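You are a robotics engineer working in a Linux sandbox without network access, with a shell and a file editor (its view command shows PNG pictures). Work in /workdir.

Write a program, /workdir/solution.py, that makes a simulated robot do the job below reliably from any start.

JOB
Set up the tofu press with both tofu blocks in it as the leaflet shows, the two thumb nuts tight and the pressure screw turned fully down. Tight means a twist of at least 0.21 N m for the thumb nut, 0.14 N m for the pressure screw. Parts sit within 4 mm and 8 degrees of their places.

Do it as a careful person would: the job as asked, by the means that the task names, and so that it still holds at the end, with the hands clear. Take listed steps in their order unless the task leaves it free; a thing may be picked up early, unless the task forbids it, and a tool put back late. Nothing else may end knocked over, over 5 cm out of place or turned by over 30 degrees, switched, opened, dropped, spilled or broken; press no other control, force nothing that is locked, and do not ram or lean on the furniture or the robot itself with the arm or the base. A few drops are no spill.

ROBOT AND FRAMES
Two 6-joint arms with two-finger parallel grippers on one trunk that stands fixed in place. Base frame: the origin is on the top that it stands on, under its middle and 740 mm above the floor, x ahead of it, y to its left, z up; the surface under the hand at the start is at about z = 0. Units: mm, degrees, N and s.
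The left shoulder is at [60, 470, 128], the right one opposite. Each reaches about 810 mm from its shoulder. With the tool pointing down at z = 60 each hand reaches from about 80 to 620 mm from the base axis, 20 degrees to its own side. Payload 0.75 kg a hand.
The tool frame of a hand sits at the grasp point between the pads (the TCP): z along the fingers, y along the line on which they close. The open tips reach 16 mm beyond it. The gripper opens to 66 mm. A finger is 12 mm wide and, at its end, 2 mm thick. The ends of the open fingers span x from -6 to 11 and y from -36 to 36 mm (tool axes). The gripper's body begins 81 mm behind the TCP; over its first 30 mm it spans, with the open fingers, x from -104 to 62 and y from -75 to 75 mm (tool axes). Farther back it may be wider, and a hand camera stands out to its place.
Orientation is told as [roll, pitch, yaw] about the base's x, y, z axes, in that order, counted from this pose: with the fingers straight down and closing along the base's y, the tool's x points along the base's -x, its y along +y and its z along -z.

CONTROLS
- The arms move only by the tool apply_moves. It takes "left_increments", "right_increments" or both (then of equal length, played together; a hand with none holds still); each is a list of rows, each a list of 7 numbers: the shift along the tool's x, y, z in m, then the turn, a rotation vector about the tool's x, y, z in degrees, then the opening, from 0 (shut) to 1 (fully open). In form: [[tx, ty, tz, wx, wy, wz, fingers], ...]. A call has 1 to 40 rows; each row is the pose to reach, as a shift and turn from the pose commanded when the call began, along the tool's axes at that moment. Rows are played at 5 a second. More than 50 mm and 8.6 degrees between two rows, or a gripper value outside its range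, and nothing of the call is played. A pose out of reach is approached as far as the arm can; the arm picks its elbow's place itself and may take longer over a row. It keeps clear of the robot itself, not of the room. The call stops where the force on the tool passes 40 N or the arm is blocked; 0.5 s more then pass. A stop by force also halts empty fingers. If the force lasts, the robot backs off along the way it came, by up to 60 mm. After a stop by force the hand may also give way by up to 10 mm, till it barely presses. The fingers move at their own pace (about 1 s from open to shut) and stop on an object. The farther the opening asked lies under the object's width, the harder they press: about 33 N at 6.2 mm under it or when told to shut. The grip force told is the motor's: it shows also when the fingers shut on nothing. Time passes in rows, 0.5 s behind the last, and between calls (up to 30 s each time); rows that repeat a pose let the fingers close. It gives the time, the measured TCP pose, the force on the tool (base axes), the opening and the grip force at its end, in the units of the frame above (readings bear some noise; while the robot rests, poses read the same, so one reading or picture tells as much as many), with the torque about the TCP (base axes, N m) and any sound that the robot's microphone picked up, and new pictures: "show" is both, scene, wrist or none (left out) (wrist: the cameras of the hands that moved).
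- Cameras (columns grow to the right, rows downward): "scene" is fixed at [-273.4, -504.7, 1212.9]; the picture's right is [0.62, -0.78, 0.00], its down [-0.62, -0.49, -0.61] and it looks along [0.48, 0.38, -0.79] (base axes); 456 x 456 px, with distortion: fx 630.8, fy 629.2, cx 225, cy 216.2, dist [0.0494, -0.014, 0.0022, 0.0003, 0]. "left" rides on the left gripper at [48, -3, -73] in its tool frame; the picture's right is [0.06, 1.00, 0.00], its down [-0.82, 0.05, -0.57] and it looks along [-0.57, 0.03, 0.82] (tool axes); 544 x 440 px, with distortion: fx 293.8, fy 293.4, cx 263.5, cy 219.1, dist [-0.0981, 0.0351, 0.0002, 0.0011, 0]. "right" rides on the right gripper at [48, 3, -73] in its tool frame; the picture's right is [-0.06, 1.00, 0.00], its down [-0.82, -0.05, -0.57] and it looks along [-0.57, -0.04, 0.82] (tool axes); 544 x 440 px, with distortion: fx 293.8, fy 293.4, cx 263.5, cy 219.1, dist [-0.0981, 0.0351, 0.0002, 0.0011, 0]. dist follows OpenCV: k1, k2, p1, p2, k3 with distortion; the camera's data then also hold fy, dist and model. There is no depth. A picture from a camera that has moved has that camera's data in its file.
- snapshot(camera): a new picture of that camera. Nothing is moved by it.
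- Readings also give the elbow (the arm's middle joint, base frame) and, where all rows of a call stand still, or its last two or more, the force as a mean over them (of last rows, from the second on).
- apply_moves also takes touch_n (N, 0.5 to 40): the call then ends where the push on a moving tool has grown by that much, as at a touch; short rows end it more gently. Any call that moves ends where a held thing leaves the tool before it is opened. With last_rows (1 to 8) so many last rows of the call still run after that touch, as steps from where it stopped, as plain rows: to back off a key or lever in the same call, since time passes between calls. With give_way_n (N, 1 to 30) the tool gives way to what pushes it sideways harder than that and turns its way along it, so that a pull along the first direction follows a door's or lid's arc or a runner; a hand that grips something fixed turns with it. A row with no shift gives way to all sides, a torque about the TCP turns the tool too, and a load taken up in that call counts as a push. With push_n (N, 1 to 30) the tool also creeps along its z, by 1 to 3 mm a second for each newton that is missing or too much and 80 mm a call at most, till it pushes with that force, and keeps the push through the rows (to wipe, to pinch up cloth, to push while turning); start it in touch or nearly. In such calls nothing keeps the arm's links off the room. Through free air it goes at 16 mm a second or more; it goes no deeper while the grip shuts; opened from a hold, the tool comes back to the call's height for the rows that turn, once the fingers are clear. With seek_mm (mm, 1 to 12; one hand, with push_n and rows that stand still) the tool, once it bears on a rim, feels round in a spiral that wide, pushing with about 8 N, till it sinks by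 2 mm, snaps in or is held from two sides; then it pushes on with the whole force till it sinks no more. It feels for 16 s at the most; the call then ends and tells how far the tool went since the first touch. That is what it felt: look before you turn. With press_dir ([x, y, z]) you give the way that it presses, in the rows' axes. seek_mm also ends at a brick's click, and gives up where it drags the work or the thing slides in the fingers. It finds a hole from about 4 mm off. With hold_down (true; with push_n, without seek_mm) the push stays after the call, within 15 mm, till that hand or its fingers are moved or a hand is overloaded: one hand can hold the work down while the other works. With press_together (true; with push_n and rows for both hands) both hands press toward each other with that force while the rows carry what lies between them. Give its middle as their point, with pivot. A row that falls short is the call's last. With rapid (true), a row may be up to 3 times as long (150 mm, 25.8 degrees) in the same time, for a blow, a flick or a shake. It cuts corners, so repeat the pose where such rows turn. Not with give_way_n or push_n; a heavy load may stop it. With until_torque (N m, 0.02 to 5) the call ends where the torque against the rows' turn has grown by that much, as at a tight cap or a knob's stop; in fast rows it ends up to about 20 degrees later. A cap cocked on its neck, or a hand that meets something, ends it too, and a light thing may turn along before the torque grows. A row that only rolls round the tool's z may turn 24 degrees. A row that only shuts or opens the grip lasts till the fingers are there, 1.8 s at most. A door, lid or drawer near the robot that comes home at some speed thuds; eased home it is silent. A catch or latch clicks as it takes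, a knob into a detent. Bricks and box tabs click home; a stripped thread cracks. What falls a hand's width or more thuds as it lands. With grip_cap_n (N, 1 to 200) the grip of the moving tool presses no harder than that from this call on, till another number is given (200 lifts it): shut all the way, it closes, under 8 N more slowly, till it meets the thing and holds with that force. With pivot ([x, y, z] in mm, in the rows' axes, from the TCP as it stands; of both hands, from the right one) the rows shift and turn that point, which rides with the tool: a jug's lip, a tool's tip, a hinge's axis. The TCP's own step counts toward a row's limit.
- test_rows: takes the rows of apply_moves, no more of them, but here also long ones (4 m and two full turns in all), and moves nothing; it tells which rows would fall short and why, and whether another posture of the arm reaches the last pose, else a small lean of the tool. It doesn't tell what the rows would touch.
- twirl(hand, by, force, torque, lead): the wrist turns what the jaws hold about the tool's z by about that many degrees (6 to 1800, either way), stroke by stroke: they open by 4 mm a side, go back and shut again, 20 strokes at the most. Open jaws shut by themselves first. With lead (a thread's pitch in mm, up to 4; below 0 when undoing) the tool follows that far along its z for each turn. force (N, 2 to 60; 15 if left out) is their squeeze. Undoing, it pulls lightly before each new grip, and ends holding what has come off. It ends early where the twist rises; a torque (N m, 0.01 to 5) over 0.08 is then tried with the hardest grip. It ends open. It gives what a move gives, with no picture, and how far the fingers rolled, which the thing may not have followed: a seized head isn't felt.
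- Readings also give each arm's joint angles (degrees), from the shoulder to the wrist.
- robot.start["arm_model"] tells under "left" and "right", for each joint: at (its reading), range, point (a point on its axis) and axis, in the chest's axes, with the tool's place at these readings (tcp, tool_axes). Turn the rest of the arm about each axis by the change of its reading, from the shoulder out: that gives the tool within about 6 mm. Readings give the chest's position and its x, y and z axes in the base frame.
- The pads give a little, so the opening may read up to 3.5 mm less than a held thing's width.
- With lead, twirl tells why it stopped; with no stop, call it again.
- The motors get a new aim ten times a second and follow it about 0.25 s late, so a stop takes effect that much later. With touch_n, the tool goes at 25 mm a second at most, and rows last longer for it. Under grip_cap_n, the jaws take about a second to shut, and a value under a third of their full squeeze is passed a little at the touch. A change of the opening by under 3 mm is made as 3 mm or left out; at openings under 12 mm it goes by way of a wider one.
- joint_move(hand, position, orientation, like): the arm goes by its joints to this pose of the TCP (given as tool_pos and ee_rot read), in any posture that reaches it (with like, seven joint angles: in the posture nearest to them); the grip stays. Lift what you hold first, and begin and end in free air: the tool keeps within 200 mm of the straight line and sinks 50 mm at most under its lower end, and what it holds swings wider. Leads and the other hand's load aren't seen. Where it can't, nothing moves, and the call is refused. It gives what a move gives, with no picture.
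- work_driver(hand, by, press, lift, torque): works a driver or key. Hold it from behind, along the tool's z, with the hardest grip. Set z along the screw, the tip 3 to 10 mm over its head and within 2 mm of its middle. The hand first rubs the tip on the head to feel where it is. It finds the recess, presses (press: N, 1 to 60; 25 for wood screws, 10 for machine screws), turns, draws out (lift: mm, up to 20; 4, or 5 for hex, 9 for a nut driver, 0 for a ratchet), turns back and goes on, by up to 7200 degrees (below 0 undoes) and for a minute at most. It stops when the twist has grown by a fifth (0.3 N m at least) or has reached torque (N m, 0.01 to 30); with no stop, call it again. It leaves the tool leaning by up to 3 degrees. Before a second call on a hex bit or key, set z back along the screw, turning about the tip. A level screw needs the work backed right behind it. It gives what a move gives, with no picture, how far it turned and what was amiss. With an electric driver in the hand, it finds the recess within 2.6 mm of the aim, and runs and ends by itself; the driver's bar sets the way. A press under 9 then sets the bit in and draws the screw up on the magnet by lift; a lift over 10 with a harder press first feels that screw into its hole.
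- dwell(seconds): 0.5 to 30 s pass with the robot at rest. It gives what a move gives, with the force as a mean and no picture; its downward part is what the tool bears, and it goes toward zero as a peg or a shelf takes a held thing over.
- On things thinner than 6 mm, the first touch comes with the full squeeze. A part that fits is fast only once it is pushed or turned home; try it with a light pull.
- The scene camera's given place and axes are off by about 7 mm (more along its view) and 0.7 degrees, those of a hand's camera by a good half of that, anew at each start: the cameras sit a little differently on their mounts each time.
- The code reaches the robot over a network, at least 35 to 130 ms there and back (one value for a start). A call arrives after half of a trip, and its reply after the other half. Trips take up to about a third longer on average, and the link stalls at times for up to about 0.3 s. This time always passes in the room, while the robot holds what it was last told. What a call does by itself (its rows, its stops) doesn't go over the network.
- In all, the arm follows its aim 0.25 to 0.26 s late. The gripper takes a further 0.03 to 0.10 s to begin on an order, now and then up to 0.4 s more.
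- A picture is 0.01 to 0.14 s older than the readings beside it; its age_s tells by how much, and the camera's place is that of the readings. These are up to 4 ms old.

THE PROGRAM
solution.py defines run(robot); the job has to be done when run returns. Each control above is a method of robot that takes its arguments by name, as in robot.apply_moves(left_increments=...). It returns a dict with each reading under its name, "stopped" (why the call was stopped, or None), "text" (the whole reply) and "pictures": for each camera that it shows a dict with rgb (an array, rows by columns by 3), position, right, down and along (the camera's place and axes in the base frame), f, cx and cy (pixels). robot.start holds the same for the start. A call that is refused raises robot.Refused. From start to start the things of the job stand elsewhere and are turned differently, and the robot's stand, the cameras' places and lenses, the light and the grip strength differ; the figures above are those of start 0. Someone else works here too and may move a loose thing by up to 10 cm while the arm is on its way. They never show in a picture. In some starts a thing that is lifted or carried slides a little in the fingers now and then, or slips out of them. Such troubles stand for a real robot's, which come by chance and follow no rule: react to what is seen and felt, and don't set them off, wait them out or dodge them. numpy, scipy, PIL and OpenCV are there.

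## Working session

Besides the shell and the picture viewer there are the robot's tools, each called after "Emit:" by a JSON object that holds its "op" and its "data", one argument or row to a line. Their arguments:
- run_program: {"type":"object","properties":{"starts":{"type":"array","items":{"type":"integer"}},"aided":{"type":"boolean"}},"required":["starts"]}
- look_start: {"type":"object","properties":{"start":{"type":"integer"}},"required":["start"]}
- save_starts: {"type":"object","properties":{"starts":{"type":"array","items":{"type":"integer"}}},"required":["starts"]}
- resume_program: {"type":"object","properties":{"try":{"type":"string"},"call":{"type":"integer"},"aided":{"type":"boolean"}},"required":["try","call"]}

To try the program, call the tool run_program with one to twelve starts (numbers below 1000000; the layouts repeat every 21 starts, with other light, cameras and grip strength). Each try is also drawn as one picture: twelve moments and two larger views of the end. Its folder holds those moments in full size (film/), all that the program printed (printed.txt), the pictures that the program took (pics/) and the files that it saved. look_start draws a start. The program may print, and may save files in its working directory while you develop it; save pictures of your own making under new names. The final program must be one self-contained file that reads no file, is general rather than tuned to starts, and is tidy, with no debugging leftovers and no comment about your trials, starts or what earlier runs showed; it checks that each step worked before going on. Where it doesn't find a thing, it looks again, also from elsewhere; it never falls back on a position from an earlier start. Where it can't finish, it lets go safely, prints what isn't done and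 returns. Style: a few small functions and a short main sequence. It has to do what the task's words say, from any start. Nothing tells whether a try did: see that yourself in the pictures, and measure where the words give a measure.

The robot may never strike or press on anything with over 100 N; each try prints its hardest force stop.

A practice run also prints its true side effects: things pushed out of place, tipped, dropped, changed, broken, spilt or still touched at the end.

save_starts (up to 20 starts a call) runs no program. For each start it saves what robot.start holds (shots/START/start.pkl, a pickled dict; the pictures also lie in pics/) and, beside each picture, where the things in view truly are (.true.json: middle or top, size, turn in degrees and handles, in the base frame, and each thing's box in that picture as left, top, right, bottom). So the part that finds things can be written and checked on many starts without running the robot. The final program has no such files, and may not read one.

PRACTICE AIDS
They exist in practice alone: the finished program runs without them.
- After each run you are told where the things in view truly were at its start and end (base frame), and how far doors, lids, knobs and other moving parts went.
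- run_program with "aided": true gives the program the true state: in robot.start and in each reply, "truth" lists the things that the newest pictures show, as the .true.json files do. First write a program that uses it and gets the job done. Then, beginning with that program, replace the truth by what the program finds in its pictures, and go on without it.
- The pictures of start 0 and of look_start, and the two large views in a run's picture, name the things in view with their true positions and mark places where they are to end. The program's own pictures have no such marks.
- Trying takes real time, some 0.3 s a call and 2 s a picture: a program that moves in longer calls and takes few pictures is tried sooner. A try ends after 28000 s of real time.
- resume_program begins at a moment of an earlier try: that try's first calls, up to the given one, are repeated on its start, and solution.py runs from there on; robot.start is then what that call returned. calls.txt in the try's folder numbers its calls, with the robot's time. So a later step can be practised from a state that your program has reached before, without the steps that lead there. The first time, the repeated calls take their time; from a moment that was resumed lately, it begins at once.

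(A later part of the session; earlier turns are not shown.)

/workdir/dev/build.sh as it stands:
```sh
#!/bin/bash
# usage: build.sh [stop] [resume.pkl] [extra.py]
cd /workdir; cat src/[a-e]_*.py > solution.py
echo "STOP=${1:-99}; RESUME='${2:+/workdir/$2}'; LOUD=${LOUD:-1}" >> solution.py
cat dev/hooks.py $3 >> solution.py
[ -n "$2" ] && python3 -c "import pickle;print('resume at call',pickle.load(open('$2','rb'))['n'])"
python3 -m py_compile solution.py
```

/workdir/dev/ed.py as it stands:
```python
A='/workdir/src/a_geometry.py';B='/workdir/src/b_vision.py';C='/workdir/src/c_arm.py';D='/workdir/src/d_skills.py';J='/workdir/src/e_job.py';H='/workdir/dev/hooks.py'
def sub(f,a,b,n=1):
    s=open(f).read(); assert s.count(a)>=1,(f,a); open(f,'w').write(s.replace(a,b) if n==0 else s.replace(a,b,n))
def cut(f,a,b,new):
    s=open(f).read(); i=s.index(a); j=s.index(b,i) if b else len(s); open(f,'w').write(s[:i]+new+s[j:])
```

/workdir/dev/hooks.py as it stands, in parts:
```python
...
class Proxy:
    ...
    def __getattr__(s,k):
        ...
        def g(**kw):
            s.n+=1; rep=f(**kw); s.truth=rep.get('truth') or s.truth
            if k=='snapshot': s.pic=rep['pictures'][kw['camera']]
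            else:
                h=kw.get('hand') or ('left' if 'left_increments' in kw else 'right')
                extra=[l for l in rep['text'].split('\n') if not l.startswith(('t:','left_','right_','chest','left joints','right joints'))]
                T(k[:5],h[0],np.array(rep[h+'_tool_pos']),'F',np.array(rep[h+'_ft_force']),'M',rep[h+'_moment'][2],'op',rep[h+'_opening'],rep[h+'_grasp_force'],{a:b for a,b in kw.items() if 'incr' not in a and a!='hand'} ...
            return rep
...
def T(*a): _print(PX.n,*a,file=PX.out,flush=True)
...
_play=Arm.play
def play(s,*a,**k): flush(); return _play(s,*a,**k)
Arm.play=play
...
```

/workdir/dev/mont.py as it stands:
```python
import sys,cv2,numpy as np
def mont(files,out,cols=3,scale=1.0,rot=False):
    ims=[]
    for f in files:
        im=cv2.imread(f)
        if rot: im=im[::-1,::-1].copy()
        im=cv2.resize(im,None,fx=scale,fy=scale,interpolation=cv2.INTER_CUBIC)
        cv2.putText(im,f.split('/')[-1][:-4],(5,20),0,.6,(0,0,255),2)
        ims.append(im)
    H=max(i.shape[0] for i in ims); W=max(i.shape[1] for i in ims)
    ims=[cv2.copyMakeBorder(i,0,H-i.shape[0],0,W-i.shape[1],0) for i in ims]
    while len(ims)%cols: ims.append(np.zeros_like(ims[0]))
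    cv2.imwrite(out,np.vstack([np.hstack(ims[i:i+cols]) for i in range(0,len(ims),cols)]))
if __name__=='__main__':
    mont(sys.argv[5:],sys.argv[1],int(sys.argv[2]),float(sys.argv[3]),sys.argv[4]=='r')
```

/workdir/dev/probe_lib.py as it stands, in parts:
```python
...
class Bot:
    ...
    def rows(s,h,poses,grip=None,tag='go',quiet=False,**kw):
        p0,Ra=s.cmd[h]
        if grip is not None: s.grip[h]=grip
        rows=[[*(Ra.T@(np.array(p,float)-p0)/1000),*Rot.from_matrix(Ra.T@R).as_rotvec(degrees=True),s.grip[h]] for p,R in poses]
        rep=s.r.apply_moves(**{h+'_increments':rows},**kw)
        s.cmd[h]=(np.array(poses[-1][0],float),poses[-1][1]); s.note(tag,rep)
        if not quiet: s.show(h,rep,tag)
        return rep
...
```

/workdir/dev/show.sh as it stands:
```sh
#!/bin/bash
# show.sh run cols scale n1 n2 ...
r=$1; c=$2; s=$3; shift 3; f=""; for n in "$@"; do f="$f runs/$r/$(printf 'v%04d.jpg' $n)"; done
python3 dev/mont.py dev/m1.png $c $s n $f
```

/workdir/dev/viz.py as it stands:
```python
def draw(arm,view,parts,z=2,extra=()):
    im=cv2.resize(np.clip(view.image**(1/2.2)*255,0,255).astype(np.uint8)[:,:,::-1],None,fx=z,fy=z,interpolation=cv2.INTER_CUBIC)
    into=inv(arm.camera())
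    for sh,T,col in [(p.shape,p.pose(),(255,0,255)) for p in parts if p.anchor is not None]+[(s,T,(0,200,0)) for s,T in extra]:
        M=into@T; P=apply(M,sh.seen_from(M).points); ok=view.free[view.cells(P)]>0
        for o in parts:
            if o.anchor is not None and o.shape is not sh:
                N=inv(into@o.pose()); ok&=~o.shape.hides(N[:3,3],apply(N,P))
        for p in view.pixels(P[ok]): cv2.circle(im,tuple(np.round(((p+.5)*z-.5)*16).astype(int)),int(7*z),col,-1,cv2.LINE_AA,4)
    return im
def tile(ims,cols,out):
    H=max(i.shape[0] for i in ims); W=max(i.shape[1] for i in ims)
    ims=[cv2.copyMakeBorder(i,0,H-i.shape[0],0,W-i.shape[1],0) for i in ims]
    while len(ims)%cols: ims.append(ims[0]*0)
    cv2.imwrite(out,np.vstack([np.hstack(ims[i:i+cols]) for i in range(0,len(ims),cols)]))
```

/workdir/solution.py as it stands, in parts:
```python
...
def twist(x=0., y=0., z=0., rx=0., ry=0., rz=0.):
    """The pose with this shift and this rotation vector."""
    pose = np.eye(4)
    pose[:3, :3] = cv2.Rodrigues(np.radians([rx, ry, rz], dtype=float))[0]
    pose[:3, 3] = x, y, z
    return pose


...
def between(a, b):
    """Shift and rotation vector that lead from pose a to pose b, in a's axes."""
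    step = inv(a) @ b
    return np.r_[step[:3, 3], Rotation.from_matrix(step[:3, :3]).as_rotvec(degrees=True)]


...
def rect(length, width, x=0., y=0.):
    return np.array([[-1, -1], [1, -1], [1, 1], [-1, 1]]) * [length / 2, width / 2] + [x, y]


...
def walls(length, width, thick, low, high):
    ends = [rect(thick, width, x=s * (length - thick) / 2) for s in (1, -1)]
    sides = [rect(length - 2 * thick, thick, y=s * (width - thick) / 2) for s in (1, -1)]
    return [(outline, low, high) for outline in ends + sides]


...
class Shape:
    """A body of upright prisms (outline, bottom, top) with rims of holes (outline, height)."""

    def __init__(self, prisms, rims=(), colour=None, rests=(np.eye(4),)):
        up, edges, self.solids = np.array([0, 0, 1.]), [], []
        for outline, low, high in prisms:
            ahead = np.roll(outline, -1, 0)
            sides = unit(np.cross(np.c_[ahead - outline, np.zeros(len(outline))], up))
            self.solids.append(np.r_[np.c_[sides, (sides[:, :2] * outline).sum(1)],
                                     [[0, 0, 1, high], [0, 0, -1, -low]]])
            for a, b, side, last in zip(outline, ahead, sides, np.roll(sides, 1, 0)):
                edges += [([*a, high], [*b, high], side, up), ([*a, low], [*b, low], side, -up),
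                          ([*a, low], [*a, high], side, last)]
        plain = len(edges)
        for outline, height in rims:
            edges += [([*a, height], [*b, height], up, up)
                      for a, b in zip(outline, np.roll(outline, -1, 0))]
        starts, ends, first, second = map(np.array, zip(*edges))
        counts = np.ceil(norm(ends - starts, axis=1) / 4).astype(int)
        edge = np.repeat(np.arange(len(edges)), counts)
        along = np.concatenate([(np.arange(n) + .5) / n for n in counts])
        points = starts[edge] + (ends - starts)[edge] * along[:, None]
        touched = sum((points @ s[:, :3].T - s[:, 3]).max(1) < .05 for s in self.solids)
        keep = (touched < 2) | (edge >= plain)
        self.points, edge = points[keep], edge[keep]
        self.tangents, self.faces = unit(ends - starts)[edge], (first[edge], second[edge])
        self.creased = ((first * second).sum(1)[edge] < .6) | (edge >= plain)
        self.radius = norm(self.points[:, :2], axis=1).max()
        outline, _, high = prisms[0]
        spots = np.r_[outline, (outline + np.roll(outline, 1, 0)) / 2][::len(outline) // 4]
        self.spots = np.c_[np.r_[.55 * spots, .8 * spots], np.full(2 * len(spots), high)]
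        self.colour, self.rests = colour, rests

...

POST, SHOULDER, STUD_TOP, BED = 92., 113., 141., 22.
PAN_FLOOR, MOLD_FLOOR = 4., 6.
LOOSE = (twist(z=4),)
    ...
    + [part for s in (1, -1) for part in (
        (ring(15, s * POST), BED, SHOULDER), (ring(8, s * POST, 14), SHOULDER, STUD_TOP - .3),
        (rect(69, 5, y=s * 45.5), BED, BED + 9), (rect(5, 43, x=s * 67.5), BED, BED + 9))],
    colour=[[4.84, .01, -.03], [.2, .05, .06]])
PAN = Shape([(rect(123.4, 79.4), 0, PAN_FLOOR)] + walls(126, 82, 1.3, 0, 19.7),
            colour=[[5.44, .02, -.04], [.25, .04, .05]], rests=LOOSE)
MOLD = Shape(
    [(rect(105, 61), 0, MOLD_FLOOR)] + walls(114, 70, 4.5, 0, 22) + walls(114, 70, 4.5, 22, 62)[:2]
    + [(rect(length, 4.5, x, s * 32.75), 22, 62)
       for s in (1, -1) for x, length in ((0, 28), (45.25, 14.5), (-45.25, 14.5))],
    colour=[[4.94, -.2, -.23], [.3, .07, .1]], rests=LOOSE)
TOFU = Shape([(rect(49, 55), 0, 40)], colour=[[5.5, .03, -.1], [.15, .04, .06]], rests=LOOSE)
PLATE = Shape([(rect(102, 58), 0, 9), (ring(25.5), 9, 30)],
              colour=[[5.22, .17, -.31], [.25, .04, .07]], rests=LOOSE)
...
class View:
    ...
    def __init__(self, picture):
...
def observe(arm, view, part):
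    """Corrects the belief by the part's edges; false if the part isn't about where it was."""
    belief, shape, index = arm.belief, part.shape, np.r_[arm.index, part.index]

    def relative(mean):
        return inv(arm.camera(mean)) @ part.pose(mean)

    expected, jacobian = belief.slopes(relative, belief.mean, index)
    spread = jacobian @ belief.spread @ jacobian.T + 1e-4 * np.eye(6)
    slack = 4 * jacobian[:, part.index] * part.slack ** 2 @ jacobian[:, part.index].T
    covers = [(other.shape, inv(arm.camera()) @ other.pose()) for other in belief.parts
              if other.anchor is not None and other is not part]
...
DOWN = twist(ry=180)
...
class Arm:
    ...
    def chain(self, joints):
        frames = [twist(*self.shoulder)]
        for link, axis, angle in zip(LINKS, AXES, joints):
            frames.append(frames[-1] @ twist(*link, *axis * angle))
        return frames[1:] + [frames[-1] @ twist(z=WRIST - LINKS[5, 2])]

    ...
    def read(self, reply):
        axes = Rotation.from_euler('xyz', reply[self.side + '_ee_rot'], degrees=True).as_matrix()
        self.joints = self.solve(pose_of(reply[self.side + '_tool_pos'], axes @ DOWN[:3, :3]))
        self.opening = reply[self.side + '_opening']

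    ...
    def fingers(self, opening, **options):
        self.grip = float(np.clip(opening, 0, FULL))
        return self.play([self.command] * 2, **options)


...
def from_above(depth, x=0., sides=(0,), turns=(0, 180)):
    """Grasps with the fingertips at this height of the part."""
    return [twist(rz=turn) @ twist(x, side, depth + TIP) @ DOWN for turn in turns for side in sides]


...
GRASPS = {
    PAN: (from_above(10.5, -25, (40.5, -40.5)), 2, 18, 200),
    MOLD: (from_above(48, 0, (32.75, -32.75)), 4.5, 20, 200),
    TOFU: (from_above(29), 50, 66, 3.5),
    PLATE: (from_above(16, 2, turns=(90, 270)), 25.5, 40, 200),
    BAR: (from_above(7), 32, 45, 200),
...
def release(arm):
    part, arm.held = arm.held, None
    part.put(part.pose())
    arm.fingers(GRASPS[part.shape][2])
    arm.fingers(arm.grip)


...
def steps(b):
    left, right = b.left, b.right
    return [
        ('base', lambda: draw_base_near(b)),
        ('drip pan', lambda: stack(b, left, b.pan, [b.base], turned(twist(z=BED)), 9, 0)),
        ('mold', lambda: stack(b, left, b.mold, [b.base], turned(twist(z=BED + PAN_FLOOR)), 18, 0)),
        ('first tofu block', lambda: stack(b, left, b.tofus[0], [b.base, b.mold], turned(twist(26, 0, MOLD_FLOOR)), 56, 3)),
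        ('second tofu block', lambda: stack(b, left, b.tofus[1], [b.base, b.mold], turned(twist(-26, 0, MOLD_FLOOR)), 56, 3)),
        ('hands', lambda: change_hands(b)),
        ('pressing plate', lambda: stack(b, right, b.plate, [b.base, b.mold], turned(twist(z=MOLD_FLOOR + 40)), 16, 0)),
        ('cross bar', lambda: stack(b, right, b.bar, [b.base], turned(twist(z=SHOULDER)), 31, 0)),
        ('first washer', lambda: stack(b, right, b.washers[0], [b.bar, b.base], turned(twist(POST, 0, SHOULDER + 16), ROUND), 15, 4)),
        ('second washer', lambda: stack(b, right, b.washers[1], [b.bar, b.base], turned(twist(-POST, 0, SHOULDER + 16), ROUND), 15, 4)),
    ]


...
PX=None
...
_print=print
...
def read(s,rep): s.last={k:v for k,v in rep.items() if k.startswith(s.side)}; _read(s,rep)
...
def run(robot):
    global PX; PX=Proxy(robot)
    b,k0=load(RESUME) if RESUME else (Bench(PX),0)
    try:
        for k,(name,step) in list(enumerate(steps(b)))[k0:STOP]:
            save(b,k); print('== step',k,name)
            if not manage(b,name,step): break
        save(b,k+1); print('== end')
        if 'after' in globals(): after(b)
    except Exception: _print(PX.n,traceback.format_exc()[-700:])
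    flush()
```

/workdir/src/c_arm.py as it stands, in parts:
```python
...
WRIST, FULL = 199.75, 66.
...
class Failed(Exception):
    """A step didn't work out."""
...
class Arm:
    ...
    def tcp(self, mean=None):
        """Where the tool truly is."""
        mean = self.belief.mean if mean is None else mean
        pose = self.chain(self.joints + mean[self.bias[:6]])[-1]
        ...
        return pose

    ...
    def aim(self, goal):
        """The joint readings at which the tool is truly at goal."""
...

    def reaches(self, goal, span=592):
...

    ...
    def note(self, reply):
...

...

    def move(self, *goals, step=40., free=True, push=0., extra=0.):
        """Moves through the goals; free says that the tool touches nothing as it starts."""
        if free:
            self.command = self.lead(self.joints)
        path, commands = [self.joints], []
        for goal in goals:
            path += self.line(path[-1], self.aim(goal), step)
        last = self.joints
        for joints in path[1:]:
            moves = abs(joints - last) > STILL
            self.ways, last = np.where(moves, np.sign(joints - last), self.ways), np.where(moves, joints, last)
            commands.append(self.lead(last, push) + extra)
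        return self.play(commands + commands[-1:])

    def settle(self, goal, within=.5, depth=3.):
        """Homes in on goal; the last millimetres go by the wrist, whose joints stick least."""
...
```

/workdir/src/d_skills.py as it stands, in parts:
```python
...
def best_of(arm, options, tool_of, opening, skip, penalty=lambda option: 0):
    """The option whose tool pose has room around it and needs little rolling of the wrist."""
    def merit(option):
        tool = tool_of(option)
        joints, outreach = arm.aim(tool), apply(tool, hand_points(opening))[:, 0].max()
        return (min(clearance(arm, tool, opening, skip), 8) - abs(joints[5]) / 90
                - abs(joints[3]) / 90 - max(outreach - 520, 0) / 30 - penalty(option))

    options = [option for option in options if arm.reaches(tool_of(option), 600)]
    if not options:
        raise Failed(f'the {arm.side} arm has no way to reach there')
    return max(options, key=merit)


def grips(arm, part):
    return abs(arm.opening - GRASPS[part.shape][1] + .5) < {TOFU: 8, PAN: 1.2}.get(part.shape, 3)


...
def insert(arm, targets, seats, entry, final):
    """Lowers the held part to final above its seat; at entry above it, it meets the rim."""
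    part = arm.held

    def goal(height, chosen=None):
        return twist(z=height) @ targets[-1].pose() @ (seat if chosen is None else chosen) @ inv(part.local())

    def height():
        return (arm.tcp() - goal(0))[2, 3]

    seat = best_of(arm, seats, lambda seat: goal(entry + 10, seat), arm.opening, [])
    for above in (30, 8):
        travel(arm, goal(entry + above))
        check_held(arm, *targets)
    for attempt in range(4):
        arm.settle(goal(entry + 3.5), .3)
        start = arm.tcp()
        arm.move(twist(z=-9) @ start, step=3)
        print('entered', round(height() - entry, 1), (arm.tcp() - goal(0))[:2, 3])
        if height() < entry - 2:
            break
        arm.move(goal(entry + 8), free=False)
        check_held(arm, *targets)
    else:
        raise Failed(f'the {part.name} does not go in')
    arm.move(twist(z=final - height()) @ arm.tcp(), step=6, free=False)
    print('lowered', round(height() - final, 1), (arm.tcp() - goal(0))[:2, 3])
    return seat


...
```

View /workdir/dev/m1.png

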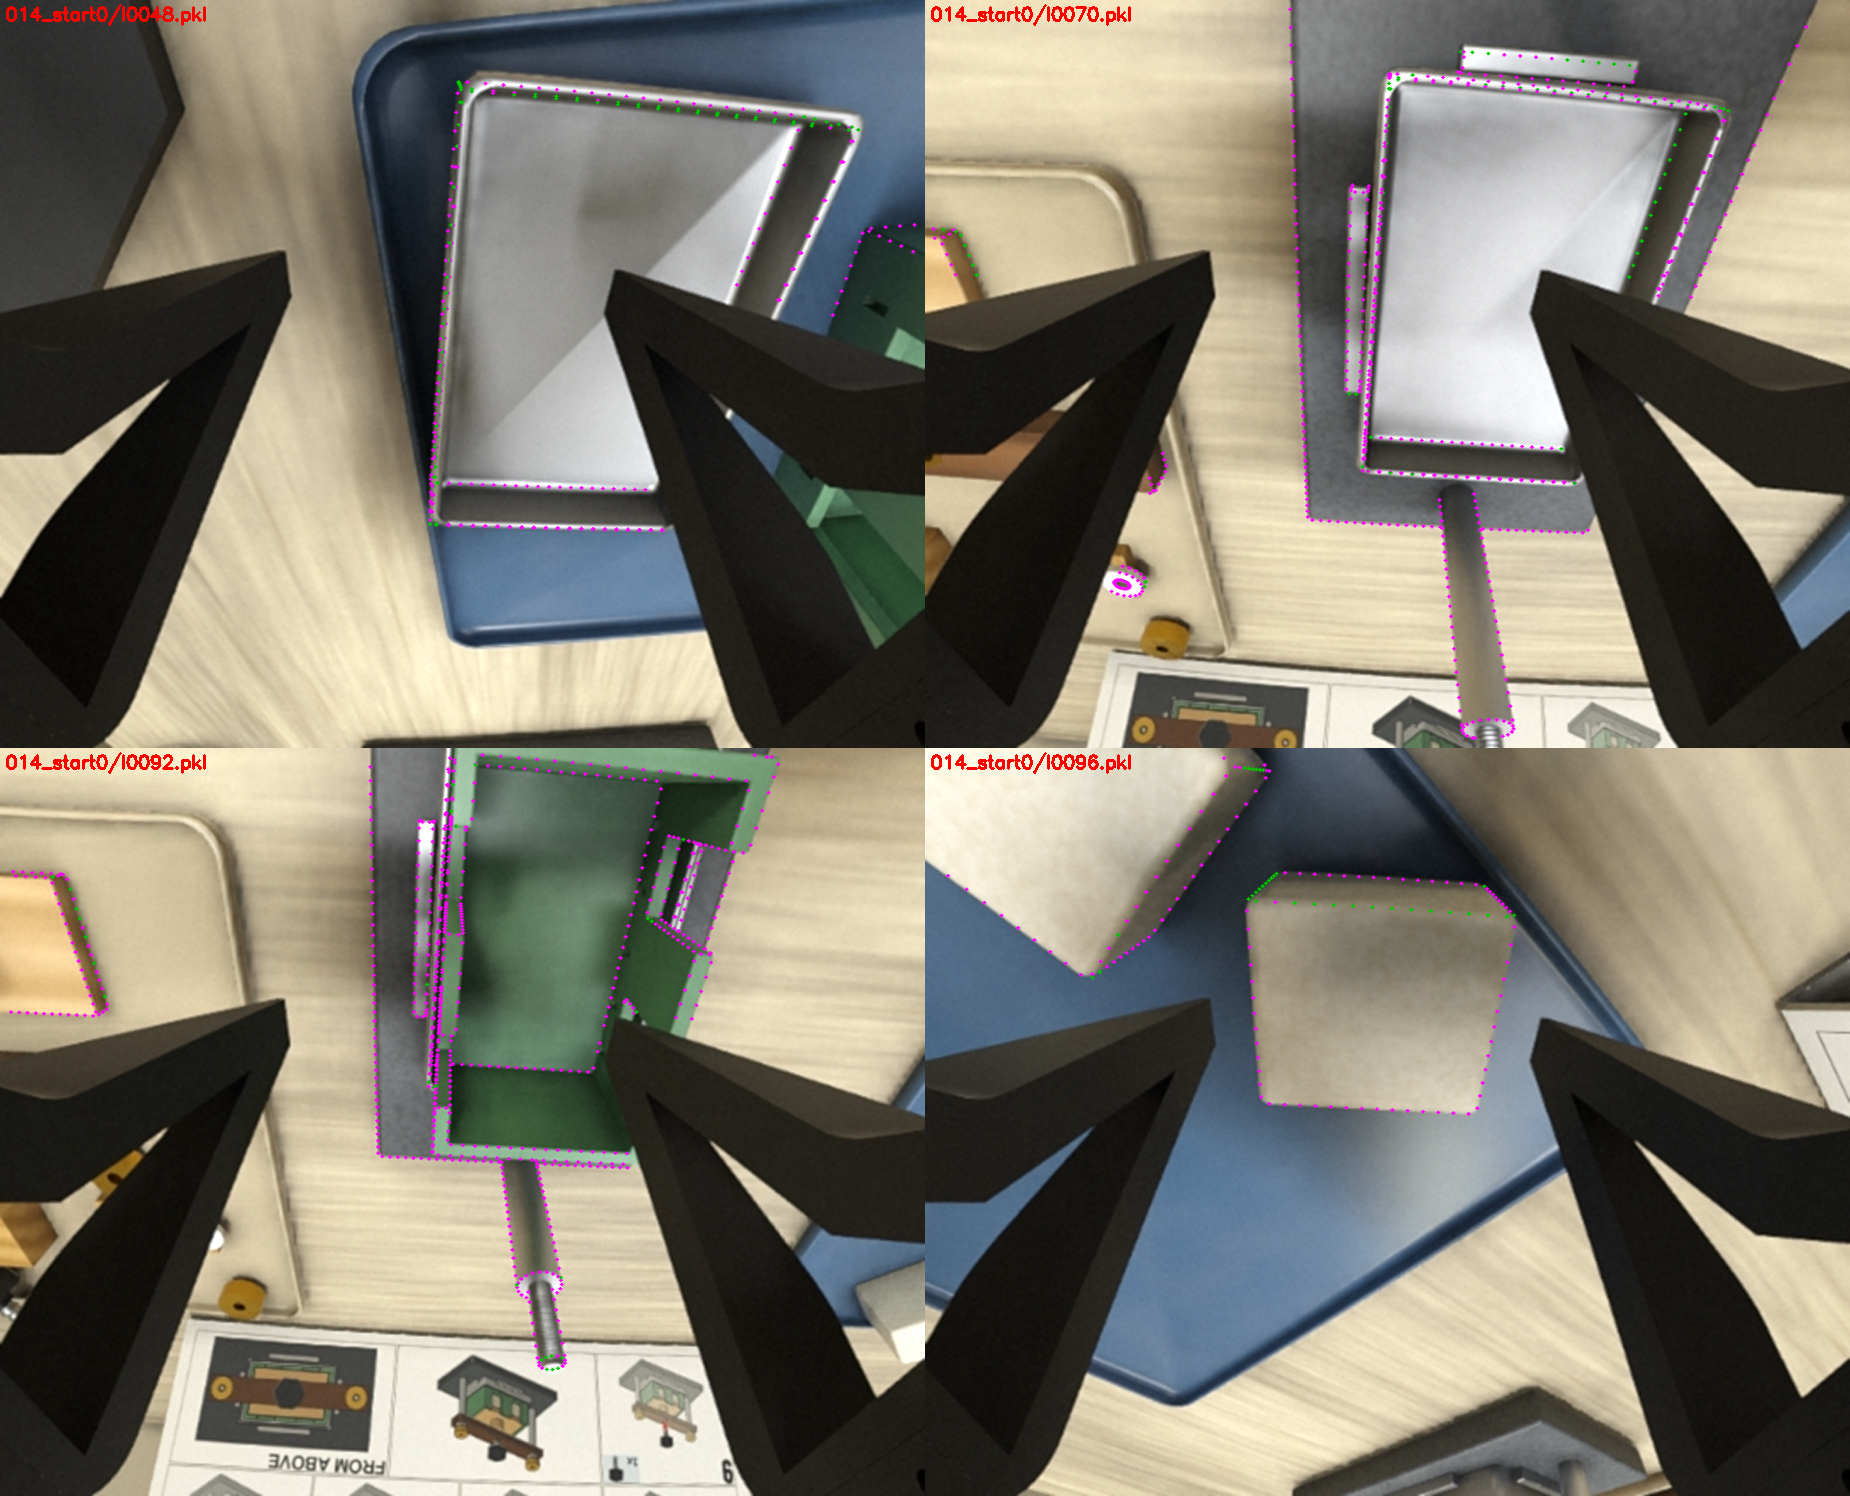

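```bash
cd /workdir; grep -rn "test_rows" dev/*.py runs/*/printed.txt | head -5; python3 - <<'E'
exec(open('dev/ed.py').read())
sub(A,"def __init__(self, prisms, rims=(), colour=None, rests=(np.eye(4),)):","def __init__(self, prisms, rims=(), colour=None, rests=(np.eye(4),), sharp=True):")
sub(A,"keep = (touched < 2) | (edge >= plain)","keep = (touched < 2) & sharp | (edge >= plain)")
sub(A,"POST, SHOULDER, STUD_TOP, BED = 92., 113., 141., 22.\nPAN_FLOOR, MOLD_FLOOR = 4., 6.","POST, SHOULDER, STUD_TOP, BED = 92., 113.6, 141., 21.6\nPAN_FLOOR, MOLD_FLOOR = 4., 8.")
sub(A,"SHOULDER, STUD_TOP - .3)","SHOULDER, STUD_TOP - .5)")
sub(A,"(rect(69, 5, y=s * 45.5), BED, BED + 9), (rect(5, 43, x=s * 67.5), BED, BED + 9))]","(rect(69, 4.7, y=s * 45.6), BED, BED + 9.3), (rect(4.7, 43, x=s * 67.6), BED, BED + 9.3))]")
cut(A,"PAN = Shape(","MOLD = Shape(",'''PAN = Shape([(rect(123, 79), 0, 2)] + walls(127, 83, 1.6, 0, 19.5),
            [(rect(123.6, 79.5), 19.8), (rect(122.2, 79), 2.5)],
            colour=[[5.44, .02, -.04], [.25, .04, .05]], rests=LOOSE, sharp=False)
''')
sub(A,"(-45.25, 14.5))],\n","(-45.25, 14.5))],\n    [(rect(104.8, 60.8), MOLD_FLOOR)],\n")
cut(A,"TOFU = Shape(","PLATE = Shape(",'''TOFU, SQUEEZED_TOFU = (
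    Shape([(rect(48.3, width), 1.5, 39.3)], colour=[[5.5, .03, -.1], [.2, .04, .06]], rests=LOOSE)
    for width in (54.3, 48.5))
''')
sub(B,"    belief, shape, index = arm.belief, part.shape, np.r_[arm.index, part.index]\n","    belief, index = arm.belief, np.r_[arm.index, part.index]\n    shape = SQUEEZED_TOFU if part.holder and part.shape is TOFU else part.shape\n")
sub(D,"TOFU: (from_above(29), 50, 66, 3.5)","TOFU: (from_above(29, 1), 50, 66, 3.5)")
sub(D,"    arm.fingers(GRASPS[part.shape][2])\n","    arm.fingers(max(GRASPS[part.shape][1] + 8, 16))\n")
sub(J,"56, 3)),","54, 8)),",0)
E
cat > dev/e3.py <<'E'
def after(b):
    arm=b.left
    for goal in (twist(224.6,434.7,30,rz=-94)@DOWN, twist(300,300,30)@DOWN, twist(800,300,30)@DOWN):
        r=PX.r.test_rows(left_increments=[[*map(float,between(arm.chain(arm.command)[-1],goal)/[1000,1000,1000,1,1,1]),1.]])
        _print({k:v for k,v in r.items() if k!='truth'})
E
LOUD=0 dev/build.sh 1 runs/014_start0/ck0.pkl dev/e3.py; sed -i 's/^STOP=1;/STOP=0;/; s/save(b,k+1); print/print/' solution.py
```

```text
resume at call 0
```

Emit:
{"op": "resume_program", "data": {
  "try": "014_start0",
  "call": 1
}}

```text
start 0: the program ran to its end; ended at 4 s after 3 calls; force stops 0; side effects: none; picture: runs/015_start0/film.png
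truly, at the start (base frame, mm): tofu press base middle [290.0, 47.0, 71.0], turned -14.0 degrees; drip pan middle [257.0, 359.0, 14.0], turned 81.0 degrees; tofu mold middle [366.0, 327.0, 35.0], turned -90.0 degrees; tofu block middle [461.0, 372.0, 24.0], turned -90.0 degrees; tofu block middle [471.0, 295.0, 24.0], turned -139.0 degrees; pressing plate middle [263.0, -250.0, 19.0], turned -90.0 degrees; cross bar middle [333.0, -250.0, 12.0], turned -90.0 degrees; nylon washer middle [431.0, -180.0, 15.0], turned -90.0 degrees; nylon washer middle [431.0, -240.0, 15.0], turned -90.0 degrees; thumb nut middle [497.0, -170.0, 12.0], turned 57.0 degrees; thumb nut middle [385.0, -218.0, 12.0], turned 11.0 degrees; pressure screw middle [513.0, -337.0, 24.0], turned 29.0 degrees; blue prep tray middle [358.0, 317.0, 6.0], turned -90.0 degrees; beige prep tray middle [366.0, -250.0, 15.0], turned -90.0 degrees; tofu press leaflet middle [641.0, -15.0, 133.0], turned -91.0 degrees; napkin middle [322.0, 564.0, 17.0], its own corners [[263.0, 627.0, 1.0], [244.0, 487.0, 1.0], [401.0, 498.0, 1.0], [384.0, 644.0, 1.0]], 25% lying open
truly, at the end (base frame, mm): tofu press base middle [290.0, 47.0, 71.0], turned -14.0 degrees; drip pan middle [257.0, 359.0, 14.0], turned 81.0 degrees; tofu mold middle [366.0, 327.0, 35.0], turned -90.0 degrees; tofu block middle [461.0, 372.0, 24.0], turned -90.0 degrees; tofu block middle [471.0, 295.0, 24.0], turned -139.0 degrees; pressing plate middle [263.0, -250.0, 19.0], turned -90.0 degrees; cross bar middle [333.0, -250.0, 12.0], turned -90.0 degrees; nylon washer middle [431.0, -180.0, 15.0], turned -90.0 degrees; nylon washer middle [431.0, -240.0, 15.0], turned -90.0 degrees; thumb nut middle [497.0, -170.0, 12.0], turned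 57.0 degrees; thumb nut middle [385.0, -218.0, 12.0], turned 11.0 degrees; pressure screw middle [513.0, -337.0, 24.0], turned 29.0 degrees; blue prep tray middle [358.0, 317.0, 6.0], turned -90.0 degrees; beige prep tray middle [366.0, -250.0, 15.0], turned -90.0 degrees; tofu press leaflet middle [641.0, -15.0, 133.0], turned -91.0 degrees; napkin middle [322.0, 564.0, 17.0], its own corners [[263.0, 627.0, 1.0], [244.0, 487.0, 1.0], [401.0, 498.0, 1.0], [384.0, 644.0, 1.0]], 25% lying open
{'stopped': None, 'text': "left hand would fall short: row 1 (row 1: the arm would meet the robot's body; short by 14.0 mm and 4.0 degrees; no clear posture reaches the last pose from here; it does with the tool turned by [1.0, 15.0, 0.0] degrees about the base axes)", 'left hand would fall short': "row 1 (row 1: the arm would meet the robot's body; short by 14.0 mm and 4.0 degrees; no clear posture reaches the last pose from here; it does with the tool turned by [1.0, 15.0, 0.0] degrees about the base axes)", 'pictures': {}}
{'stopped': None, 'text': 'every row is in reach', 'every row is in reach': '', 'pictures': {}}
{'stopped': None, 'text': 'left hand would fall short: row 1 (row 1: the arm is stretched; short by 233.0 mm and 0.0 degrees; no clear posture reaches the last pose from here)', 'left hand would fall short': 'row 1 (row 1: the arm is stretched; short by 233.0 mm and 0.0 degrees; no clear posture reaches the last pose from here)', 'pictures': {}}
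```

```bash
cd /workdir; python3 - <<'E'
exec(open('dev/ed.py').read())
cut(C,"    def play(","    def move(",'''    def rows(self, commands):
        origin = self.chain(self.command)[-1]
        steps = [between(origin, self.chain(row)[-1]) / [1000, 1000, 1000, 1, 1, 1] for row in commands]
        return {self.side + '_increments': [[*map(float, step), self.grip / FULL] for step in steps]}

    def allows(self, goal):
        """Asks the robot whether the arm comes down to goal without meeting its own body."""
        path = [*np.linspace(self.joints, self.aim(twist(z=120) @ goal), 5)[2:], self.aim(goal)]
        return 'fall short' not in self.robot.test_rows(**self.rows(map(self.lead, path)))['text']

    def play(self, commands, **options):
        for first in range(0, len(commands), 40):
            batch = commands[first:first + 40]
            rows, self.command = self.rows(batch), batch[-1]
            reply = self.note(self.robot.apply_moves(**rows, **options))
            if reply['stopped'] and not options:
                raise Failed(f'the {self.side} arm was stopped: {reply["stopped"]}')
        return reply

''')
cut(D,"    options = [option for option in options if arm.reaches","def grips(",'''    options = [option for option in options if arm.reaches(tool_of(option), 600)]
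    for option in sorted(options, key=merit, reverse=True):
        if arm.allows(tool_of(option) @ twist(z=4)):
            return option
    raise Failed(f'the {arm.side} arm has no way to reach there')


''')
sub(D,"    arm.move(twist(z=final - height()) @ arm.tcp(), step=6, free=False)\n","    if entry - final > 12:\n        arm.move(twist(z=final + 6 - height()) @ arm.tcp(), step=6)\n        arm.settle(goal(final + 5), 1)\n    arm.move(twist(z=final - height()) @ arm.tcp(), step=4, free=False)\n")
sub(H,"s.n+=1; rep=f(**kw)","s.n+=k!='test_rows'; rep=f(**kw)")
sub(H,"            else:\n                h=","            elif k=='test_rows': T('test',rep['text'][:90])\n            else:\n                h=")
sub(H,"if not l.startswith(('t:',","if not l.startswith(('t:','stops so',")
E
cat runs/015_start0/calls.txt | cut -c1-100 | head; LOUD=0 dev/build.sh 8
```

```text
1 3.5 s apply_moves
2 3.7 s test_rows
3 3.8 s test_rows
4 3.9 s test_rows
```

```bash
cd /workdir; sed -i "s/s.n+=k!='test_rows';/s.n+=1;/" dev/hooks.py; LOUD=0 dev/build.sh 8
```

```text
(no output)
```

Emit:
{"op": "run_program", "data": {
  "starts": [0,1],
  "aided": true
}}

```text
start 0: the program ran to its end; ended at 340 s after 238 calls; force stops 1, the hardest at 40 N; side effects: none; picture: runs/016_start0/film.png
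truly, at the start (base frame, mm): tofu press base middle [290.0, 47.0, 71.0], turned -14.0 degrees; drip pan middle [257.0, 359.0, 14.0], turned 81.0 degrees; tofu mold middle [366.0, 327.0, 35.0], turned -90.0 degrees; tofu block middle [461.0, 372.0, 24.0], turned -90.0 degrees; tofu block middle [471.0, 295.0, 24.0], turned -139.0 degrees; pressing plate middle [263.0, -250.0, 19.0], turned -90.0 degrees; cross bar middle [333.0, -250.0, 12.0], turned -90.0 degrees; nylon washer middle [431.0, -180.0, 15.0], turned -90.0 degrees; nylon washer middle [431.0, -240.0, 15.0], turned -90.0 degrees; thumb nut middle [497.0, -170.0, 12.0], turned 57.0 degrees; thumb nut middle [385.0, -218.0, 12.0], turned 11.0 degrees; pressure screw middle [513.0, -337.0, 24.0], turned 29.0 degrees; blue prep tray middle [358.0, 317.0, 6.0], turned -90.0 degrees; beige prep tray middle [366.0, -250.0, 15.0], turned -90.0 degrees; tofu press leaflet middle [641.0, -15.0, 133.0], turned -91.0 degrees; napkin middle [322.0, 564.0, 17.0], its own corners [[263.0, 627.0, 1.0], [244.0, 487.0, 1.0], [401.0, 498.0, 1.0], [384.0, 644.0, 1.0]], 25% lying open
truly, at the end (base frame, mm): tofu press base middle [243.0, -7.0, 71.0], turned 0.0 degrees; drip pan middle [243.0, -7.0, 32.0], turned 0.0 degrees; tofu mold middle [246.0, -6.0, 57.0], turned 0.0 degrees; tofu block middle [461.0, 372.0, 24.0], turned -90.0 degrees; tofu block middle [220.0, -7.0, 54.0], turned 0.0 degrees; pressing plate middle [263.0, -250.0, 19.0], turned -90.0 degrees; cross bar middle [333.0, -250.0, 12.0], turned -90.0 degrees; nylon washer middle [431.0, -180.0, 15.0], turned -90.0 degrees; nylon washer middle [431.0, -240.0, 15.0], turned -90.0 degrees; thumb nut middle [497.0, -170.0, 12.0], turned 57.0 degrees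; thumb nut middle [385.0, -218.0, 12.0], turned 11.0 degrees; pressure screw middle [513.0, -337.0, 24.0], turned 29.0 degrees; beige prep tray middle [366.0, -250.0, 15.0], turned -90.0 degrees; blue prep tray middle [358.0, 317.0, 6.0], turned -90.0 degrees; tofu press leaflet middle [641.0, -15.0, 133.0], turned -91.0 degrees

start 1: the program ran to its end; ended at 394 s after 310 calls; force stops 0; side effects: tp mold is still touched; picture: runs/016_start1/film.png
truly, at the start (base frame, mm): tofu press base middle [340.0, 75.0, 71.0], turned -12.0 degrees; drip pan middle [263.0, 399.0, 14.0], turned -94.0 degrees; tofu mold middle [366.0, 416.0, 35.0], turned -94.0 degrees; tofu block middle [355.0, 303.0, 24.0], turned 139.0 degrees; tofu block middle [458.0, 341.0, 24.0], turned -94.0 degrees; pressing plate middle [250.0, -147.0, 19.0], turned -78.0 degrees; cross bar middle [326.0, -201.0, 12.0], turned -89.0 degrees; nylon washer middle [423.0, -129.0, 15.0], turned -89.0 degrees; nylon washer middle [424.0, -189.0, 15.0], turned -89.0 degrees; thumb nut middle [377.0, -181.0, 12.0], turned 116.0 degrees; thumb nut middle [275.0, -237.0, 12.0], turned 100.0 degrees; pressure screw middle [386.0, -313.0, 24.0], turned -99.0 degrees; beige prep tray middle [359.0, -200.0, 15.0], turned -89.0 degrees; blue prep tray middle [358.0, 383.0, 6.0], turned -94.0 degrees; tofu press leaflet middle [643.0, 184.0, 133.0], turned -88.0 degrees
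truly, at the end (base frame, mm): tofu press base middle [236.0, -7.0, 71.0], turned 0.0 degrees; drip pan middle [237.0, -7.0, 34.0], turned 1.0 degrees; tofu mold middle [249.0, 0.0, 78.0], turned 1.0 degrees; tofu block middle [355.0, 303.0, 24.0], turned 139.0 degrees; tofu block middle [225.0, 0.0, 82.0], turned 0.0 degrees; pressing plate middle [250.0, -147.0, 19.0], turned -78.0 degrees; cross bar middle [326.0, -201.0, 12.0], turned -89.0 degrees; nylon washer middle [423.0, -129.0, 15.0], turned -89.0 degrees; nylon washer middle [424.0, -189.0, 15.0], turned -89.0 degrees; thumb nut middle [377.0, -181.0, 12.0], turned 116.0 degrees; thumb nut middle [275.0, -237.0, 12.0], turned 100.0 degrees; pressure screw middle [386.0, -313.0, 24.0], turned -99.0 degrees; beige prep tray middle [359.0, -200.0, 15.0], turned -89.0 degrees; blue prep tray middle [358.0, 383.0, 6.0], turned -94.0 degrees; tofu press leaflet middle [643.0, 184.0, 133.0], turned -88.0 degrees
```

```bash
cd /workdir; for s in 0 1; do echo "--- $s"; grep -E '>>|stopped|Stopped|short' runs/016_start$s/trace.txt | grep -v drag | cut -c1-170; done
```

```text
--- 0
0 >> == step 0 base
7 >> posts [197.   67.  375.7  23.3]
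23 >> posts [140.5 -10.5 322.9  14.2]
38 >> posts [146.5 -10.3 330.5  -8.9]
38 >> == step 1 drip pan
41 test left hand would fall short: row 4 (row 4: the arm would meet the robot's body; short by 15
69 >> entered -1.0 [0.2 0.4]
74 >> entered -1.8 [ 0.3 -0.3]
80 >> entered -3.4 [ 1.7 -0.2]
81 >> lowered 1.0 [ 2.7 -0.1]
86 >> drip pan off [ 1.3 -3.8 -2.1  0.2 -2.4  0. ]
86 >> drip pan: the drip pan does not sit right
116 >> entered -2.5 [0.5 0.8]
117 >> lowered 0.2 [1.4 1.9]
122 >> drip pan off [ 0.5 -1.6  1.7 -0.9  0.4  0.8]
122 >> == step 2 mold
149 >> entered -6.0 [-0.1 -0.4]
151 >> lowered 1.7 [-0.  -1.6]
156 >> mold off [ 0.3  2.2  1.3  0.2 -0.2  0.1]
156 >> == step 3 first tofu block
169 apply l [298.3  89.4 149.4] F [ 1.2 -1.6  1.6] M 0.0 op 30.2 0.1  stopped in row 21 (left hand): the held thing left the tool; the commanded pose is now the measured 
169 >> first tofu block: the left arm was stopped: stopped in row 21 (left hand): the held thing left the tool; the commanded pose is now the measured one
197 >> entered -5.3 [ 0.4 -0.2]
199 >> lowered 0.3 [ 1.1 -0.3]
204 >> tofu block off [ 0.8 -0.4 -1.7 -0.1 -5.3  1.5]
204 >> first tofu block: the tofu block does not sit right
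217 apply l [220.2 -17.1  94. ] F [-0.3 -0.2  4.8] M 0.08 op 65.5 0.1  stopped in row 3 (left hand): the force on the tool passed its limit at 40 N (the readings are from
217 >> first tofu block: the left arm was stopped: stopped in row 3 (left hand): the force on the tool passed its limit at 40 N (the readings are from after the stop); th
235 >> first tofu block: the fingers shut to 64 mm on the tofu block
238 >> == end
--- 1
0 >> == step 0 base
13 >> posts [259.2  91.5 440.1  57.6]
33 >> posts [144.4 -12.2 321.5  37.8]
50 >> posts [153.2 -12.2 337.   -4.7]
50 >> == step 1 drip pan
82 >> entered -0.1 [ 0.9 -2.3]
95 >> entered -1.3 [-1.  -0.8]
108 >> entered 0.3 [ 1.1 -1.4]
121 >> entered 1.6 [ 0.7 -1. ]
123 >> drip pan: the drip pan does not go in
142 >> entered -4.5 [-1.   0.7]
143 >> lowered 2.5 [-1.8 -0.9]
148 >> drip pan off [ 0.8 -0.   1.5  1.2  0.8  1.5]
148 >> == step 2 mold
181 >> entered -3.2 [ 0.3 -1.2]
183 >> lowered 2.3 [ 0.8 -1.3]
188 >> mold off [-2.7  1.8  1.3  0.3  0.1  0.2]
188 >> mold: the mold does not sit right
217 >> entered -2.7 [-0.1 -1.1]
219 >> lowered 2.2 [-0.1  0.3]
224 >> mold off [-0.9  0.2  1.4  0.   0.2  0.4]
224 >> == step 3 first tofu block
238 >> first tofu block: the tofu block is not seen in the fingers
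257 >> entered -7.4 [-0.5  2.1]
261 >> lowered 0.7 [ 0.4 -0.1]
266 >> tofu block off [ 0.1 -0.4 -1.   0.3 -4.2 -0.3]
266 >> first tofu block: the tofu block does not sit right
287 >> first tofu block: the fingers shut to 63 mm on the tofu block
307 >> first tofu block: the fingers could not get round the tofu block
310 >> == end
```

```bash
cd /workdir; sed -n '/^38 >> == step 1/,/^86 >> drip pan:/p' runs/016_start0/trace.txt | grep -v "^.* test every" | cut -c1-140;  sed -n '/^156 >> == step 3/,/^169 >> /p' runs/016_start0/trace.txt | cut -c1-140; ls runs/016_start0/v* | sed 's/.*v0//' | tr '\n' ' '
```

```text
38 >> == step 1 drip pan
39 apply l [312.1 336.9 259.5] F [ 2.2 -2.9  1.8] M 0.02 op 65.5 0.0 
40    search PAN 0.8 [255.8 356.4   2.6]
40    obs drip pan True 0.00 0.80 0.80 0.76 0.73 103.00 shift [-0.1  0.2 -0.1 -0.  -0.1  0.5] at [255.6 356.3   2.5]
40    obs drip pan True 0.00 0.80 0.80 0.76 0.79 106.00 shift [-0.1 -0.   0.1  0.  -0.1  0.1] at [255.6 356.1   2.7]
40    search MOLD 0.85 [363.8 324.3   3.1]
40    obs mold True 0.00 0.83 0.85 0.79 0.95 455.00 shift [ 0.3  0.6  1.3 -0.  -0.   0.7] at [363.2 324.6   4.3]
40    search TOFU 0.86 [468.4 293.7   4. ]
40    obs tofu block True 0.00 0.86 0.86 0.84 0.95 111.00 shift [ 0.4 -0.9 -0.7  0.1 -0.1  0.1] at [469.3 293.3   3.3]
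40    search TOFU 0.85 [459.8 370.1   2. ]
40    obs tofu block True 0.00 0.87 0.84 0.87 0.99 72.00 shift [-0.3 -0.2 -0.3  0.1 -0.   0.2] at [460.  369.8   1.8]
41 test left hand would fall short: row 4 (row 4: the arm would meet the robot's body; short by 15
43 apply l [210.1 337.8  84.8] F [1.2 0.9 2. ] M -0.06 op 65.5 0.0 
44    obs drip pan True 0.00 0.86 0.86 0.74 0.89 146.00 shift [ 2.1  0.2  0.8  0.3  0.2 -0.4] at [255.6 358.2   3.2]
45 apply l [212.  340.8  52.8] F [ 0.2 -0.6  1.9] M 0.07 op 65.5 0.1 
46    obs drip pan True 0.00 0.85 0.84 0.74 0.89 142.00 shift [ 0.2 -0.1  0.1  0.1 -0.1 -0. ] at [255.8 358.4   3.3]
47 apply l [211.1 341.8  47.9] F [-0.2  0.2  2.6] M -0.07 op 18.0 0.0 
48 apply l [212.  340.8  47.5] F [-0.6 -0.8  2.9] M 0.04 op 18.0 0.0 
49 apply l [211.9 341.4  29.8] F [1.6 0.7 2.4] M -0.04 op 18.0 0.1 
50 apply l [211.5 341.5  29.1] F [1.3 2.2 3.4] M -0.02 op 2.3 33.1 {'grip_cap_n': 200}
51 apply l [211.5 341.5  29. ] F [1.4 0.6 3.8] M -0.02 op 2.3 33.0 
52 apply l [211.2 340.2  70.1] F [ 0.7  0.6 -5.5] M -0.02 op 2.3 33.3 
53    obs drip pan True 0.00 0.79 0.78 0.73 0.76 107.00 shift [ 0.7  0.5  0.2 -0.1 -0.9  0.2] at [255.2 357.9  45.2]
55 apply l [213.8  30.8  90.5] F [-0.2 -0.2  1.6] M -0.03 op 2.3 33.1 
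56    obs base True 0.00 0.55 0.54 0.64 0.88 53.00 shift [-1.4  0.2 -0.   0.   0.  -0. ] at [239.2  -9.4   0.8]
56    obs drip pan True 0.00 0.74 0.70 0.62 0.68 87.00 shift [-0.  -0.   0.1 -0.1 -0.1 -0. ] at [235.2  -7.8  66.6]
57 apply l [216.8  29.1  63.6] F [ 0.3 -0.7  1.3] M 0.01 op 2.3 33.1 
58    obs base True 1.00 0.60 0.60 0.66 0.91 74.00 shift [ 2.3  0.1  0.2 -0.1  0.4  0.2] at [236.9  -9.5   1.1]
58    obs drip pan True 0.00 0.72 0.73 0.58 0.71 87.00 shift [-0.  -0.   0.  -0.1 -0.  -0. ] at [238.6  -9.7  39.1]
59 apply l [215.7  29.7  58. ] F [ 0.1 -0.5  1.5] M -0.01 op 2.3 33.4 
60 apply l [214.3  29.   57.3] F [ 0.3 -0.2  0.1] M 0.04 op 2.3 33.0 
61 apply l [214.8  29.4  57. ] F [-0.7  3.  -0.2] M 0.04 op 2.3 33.4 
62 apply l [214.5  29.8  55.3] F [-2.1  5.2  0.2] M 0.04 op 2.3 33.2 
63 apply l [215.1  27.6  59.2] F [ 0.9 -0.6 -4.3] M -0.05 op 2.3 33.1 
64 apply l [215.   28.3  60.8] F [-1.   1.  -4.3] M 0.09 op 2.3 33.1 
65 apply l [214.9  28.   61.1] F [ 0.4  0.7 -4. ] M 0.07 op 2.3 32.9 
66 apply l [214.7  27.6  61.4] F [ 1.5 -0.5 -3.4] M -0.01 op 2.3 33.6 
67 apply l [214.5  27.9  61.6] F [ 0.1 -1.7 -3.2] M -0.04 op 2.3 33.1 
68 apply l [214.2  29.1  62.2] F [-1.   1.5 -3.9] M -0.03 op 2.3 32.7 
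69 apply l [214.9  29.1  54.8] F [0.6 1.1 3.3] M -0.08 op 2.3 33.1 
69 >> entered -1.0 [0.2 0.4]
70 apply l [214.6  30.3  61. ] F [-1.  -1.2 -5.1] M 0.02 op 2.3 33.2 
71    obs base True 0.00 0.52 0.53 0.48 0.89 67.00 shift [-0.  -0.   0.2 -0.   0.2 -0. ] at [236.9  -9.4   1.2]
71    obs drip pan True 0.00 0.70 0.72 0.52 0.61 87.00 shift [-0.  -0.   0.  -0.1 -0.  -0. ] at [236.8  -8.   36.1]
72 apply l [214.9  27.5  63. ] F [-0.3 -1.8 -3.5] M -0.02 op 2.3 32.6 
73 apply l [214.3  28.8  60.5] F [ 1.4 -1.9  0.8] M -0.04 op 2.3 32.7 
74 apply l [214.5  28.6  54.7] F [0.1 0.9 5.7] M -0.03 op 2.3 33.2 
74 >> entered -1.8 [ 0.3 -0.3]
75 apply l [213.3  29.8  62.4] F [ 1.8 -1.9 -3.3] M -0.06 op 2.3 32.5 
76    obs base True 0.00 0.59 0.58 0.65 0.92 62.00 shift [-0.1  0.1 -0.   0.  -0.   0. ] at [237.   -9.5   1.2]
76    obs drip pan True 0.00 0.70 0.73 0.52 0.60 87.00 shift [-0. -0.  0. -0. -0. -0.] at [235.7  -8.5  37.6]
77 apply l [215.9  28.2  63. ] F [ 2.1 -3.1 -4.4] M -0.02 op 2.3 33.1 
78 apply l [213.8  28.1  61.3] F [-2.5  4.8 -0.5] M 0.05 op 2.3 33.0 
79 apply l [214.4  28.5  60.5] F [-1.5  5.2 -0.7] M -0.09 op 2.3 32.9 
80 apply l [216.4  28.5  52.8] F [ 0.1 -0.6  1.1] M -0.05 op 2.3 32.4 
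80 >> entered -3.4 [ 1.7 -0.2]
81 apply l [217.4  28.6  48.3] F [-0.6  0.1  2.3] M 0.0 op 2.3 32.9 
81 >> lowered 1.0 [ 2.7 -0.1]
82 apply l [217.3  28.3  47.3] F [ 0.8 -2.1  1.6] M -0.05 op 16.2 0.0 
83 apply l [217.3  28.5  47.1] F [ 1.1 -1.9  2.1] M -0.04 op 16.2 0.1 
84 apply l [218.3  28.7  91.1] F [ 0.4 -0.4 -3.5] M -0.06 op 16.2 0.1 
85 apply l [218.2  28.3  92.1] F [ 0.2 -1.2 -2.7] M -0.05 op 66.1 0.1 
86    obs base True 0.00 0.70 0.69 0.56 0.96 248.00 shift [-0.  -0.   0.   0.1 -0.  -0. ] at [237.   -9.5   1.2]
86    obs drip pan True 0.00 0.82 0.83 0.67 0.86 107.00 shift [ 0.9 -2.8 -1.9  0.1 -2.4 -0. ] at [237.9 -12.3  20.9]
86 >> drip pan off [ 1.3 -3.8 -2.1  0.2 -2.4  0. ]
86 >> drip pan: the drip pan does not sit right
156 >> == step 3 first tofu block
157 test every row is in reach
158 apply l [471.7 293.7 104.4] F [-2.5  1.2  0.3] M 0.03 op 66.1 0.1 
159    obs tofu block True 0.00 0.88 0.88 0.78 0.84 88.00 shift [-0.7  0.6  1.2  0.  -0.2 -0.1] at [466.5 294.    4.5]
159    obs tofu block True 0.00 0.76 0.75 0.91 0.91 72.00 shift [-0.1  0.4  0.8 -0.1  0.1 -0.1] at [457.7 370.5   3.9]
160 apply l [470.2 293.5  73.8] F [ 1.1 -0.3  1.7] M -0.05 op 66.1 0.1 
161    obs tofu block True 0.00 0.79 0.78 0.60 0.82 88.00 shift [ 0.1 -0.   0.1  0.1 -0.  -0. ] at [466.9 294.1   4. ]
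161    obs tofu block True 0.00 0.70 0.71 0.85 0.88 61.00 shift [-0.  0.  0. -0.  0. -0.] at [457.7 370.4   4. ]
162 apply l [469.6 293.3  67. ] F [1.1 0.9 3.3] M -0.05 op 66.1 0.0 
163 apply l [469.  292.9  47.9] F [0.7 0.7 1.3] M -0.06 op 66.1 0.0 
164 apply l [468.2 292.   46.9] F [-0.3  0.2  1. ] M -0.06 op 51.0 5.7 {'grip_cap_n': 3.5}
165 apply l [468.3 292.   46.8] F [0.9 0.6 2.8] M -0.05 op 48.7 2.4 
166 apply l [467.8 292.1  83.7] F [ 0.  -0.1 -4.7] M -0.03 op 48.7 2.7 
167    obs tofu block True 0.00 0.67 0.67 0.39 0.74 74.00 shift [ 0.3  0.1 -0.4  0.1 -2.4  0.1] at [466.2 294.6  40.6]
168 test every row is in reach
169 apply l [298.3  89.4 149.4] F [ 1.2 -1.6  1.6] M 0.0 op 30.2 0.1  stopped in row 21 (left hand): the held thing left the tool; the comma
169 >> first tofu block: the left arm was stopped: stopped in row 21 (left hand): the held thing left the tool; the commanded pose is now th
003.jpg 005.jpg 007.jpg 009.jpg 023.jpg 025.jpg 038.jpg 040.jpg 044.jpg 046.jpg 053.jpg 056.jpg 058.jpg 071.jpg 076.jpg 086.jpg 092.jpg 094.jpg 100.jpg 103.jpg 105.jpg 122.jpg 125.jpg 127.jpg 133.jpg 136.jpg 138.jpg 156.jpg 159.jpg 161.jpg 167.jpg 175.jpg 177.jpg 180.jpg 182.jpg 188.jpg 191.jpg 193.jpg 204.jpg 210.jpg 212.jpg 223.jpg 225.jpg 
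```

```bash
cd /workdir; dev/show.sh 016_start0 2 0.95 56 58 86 204
```

```text
(no output)
```

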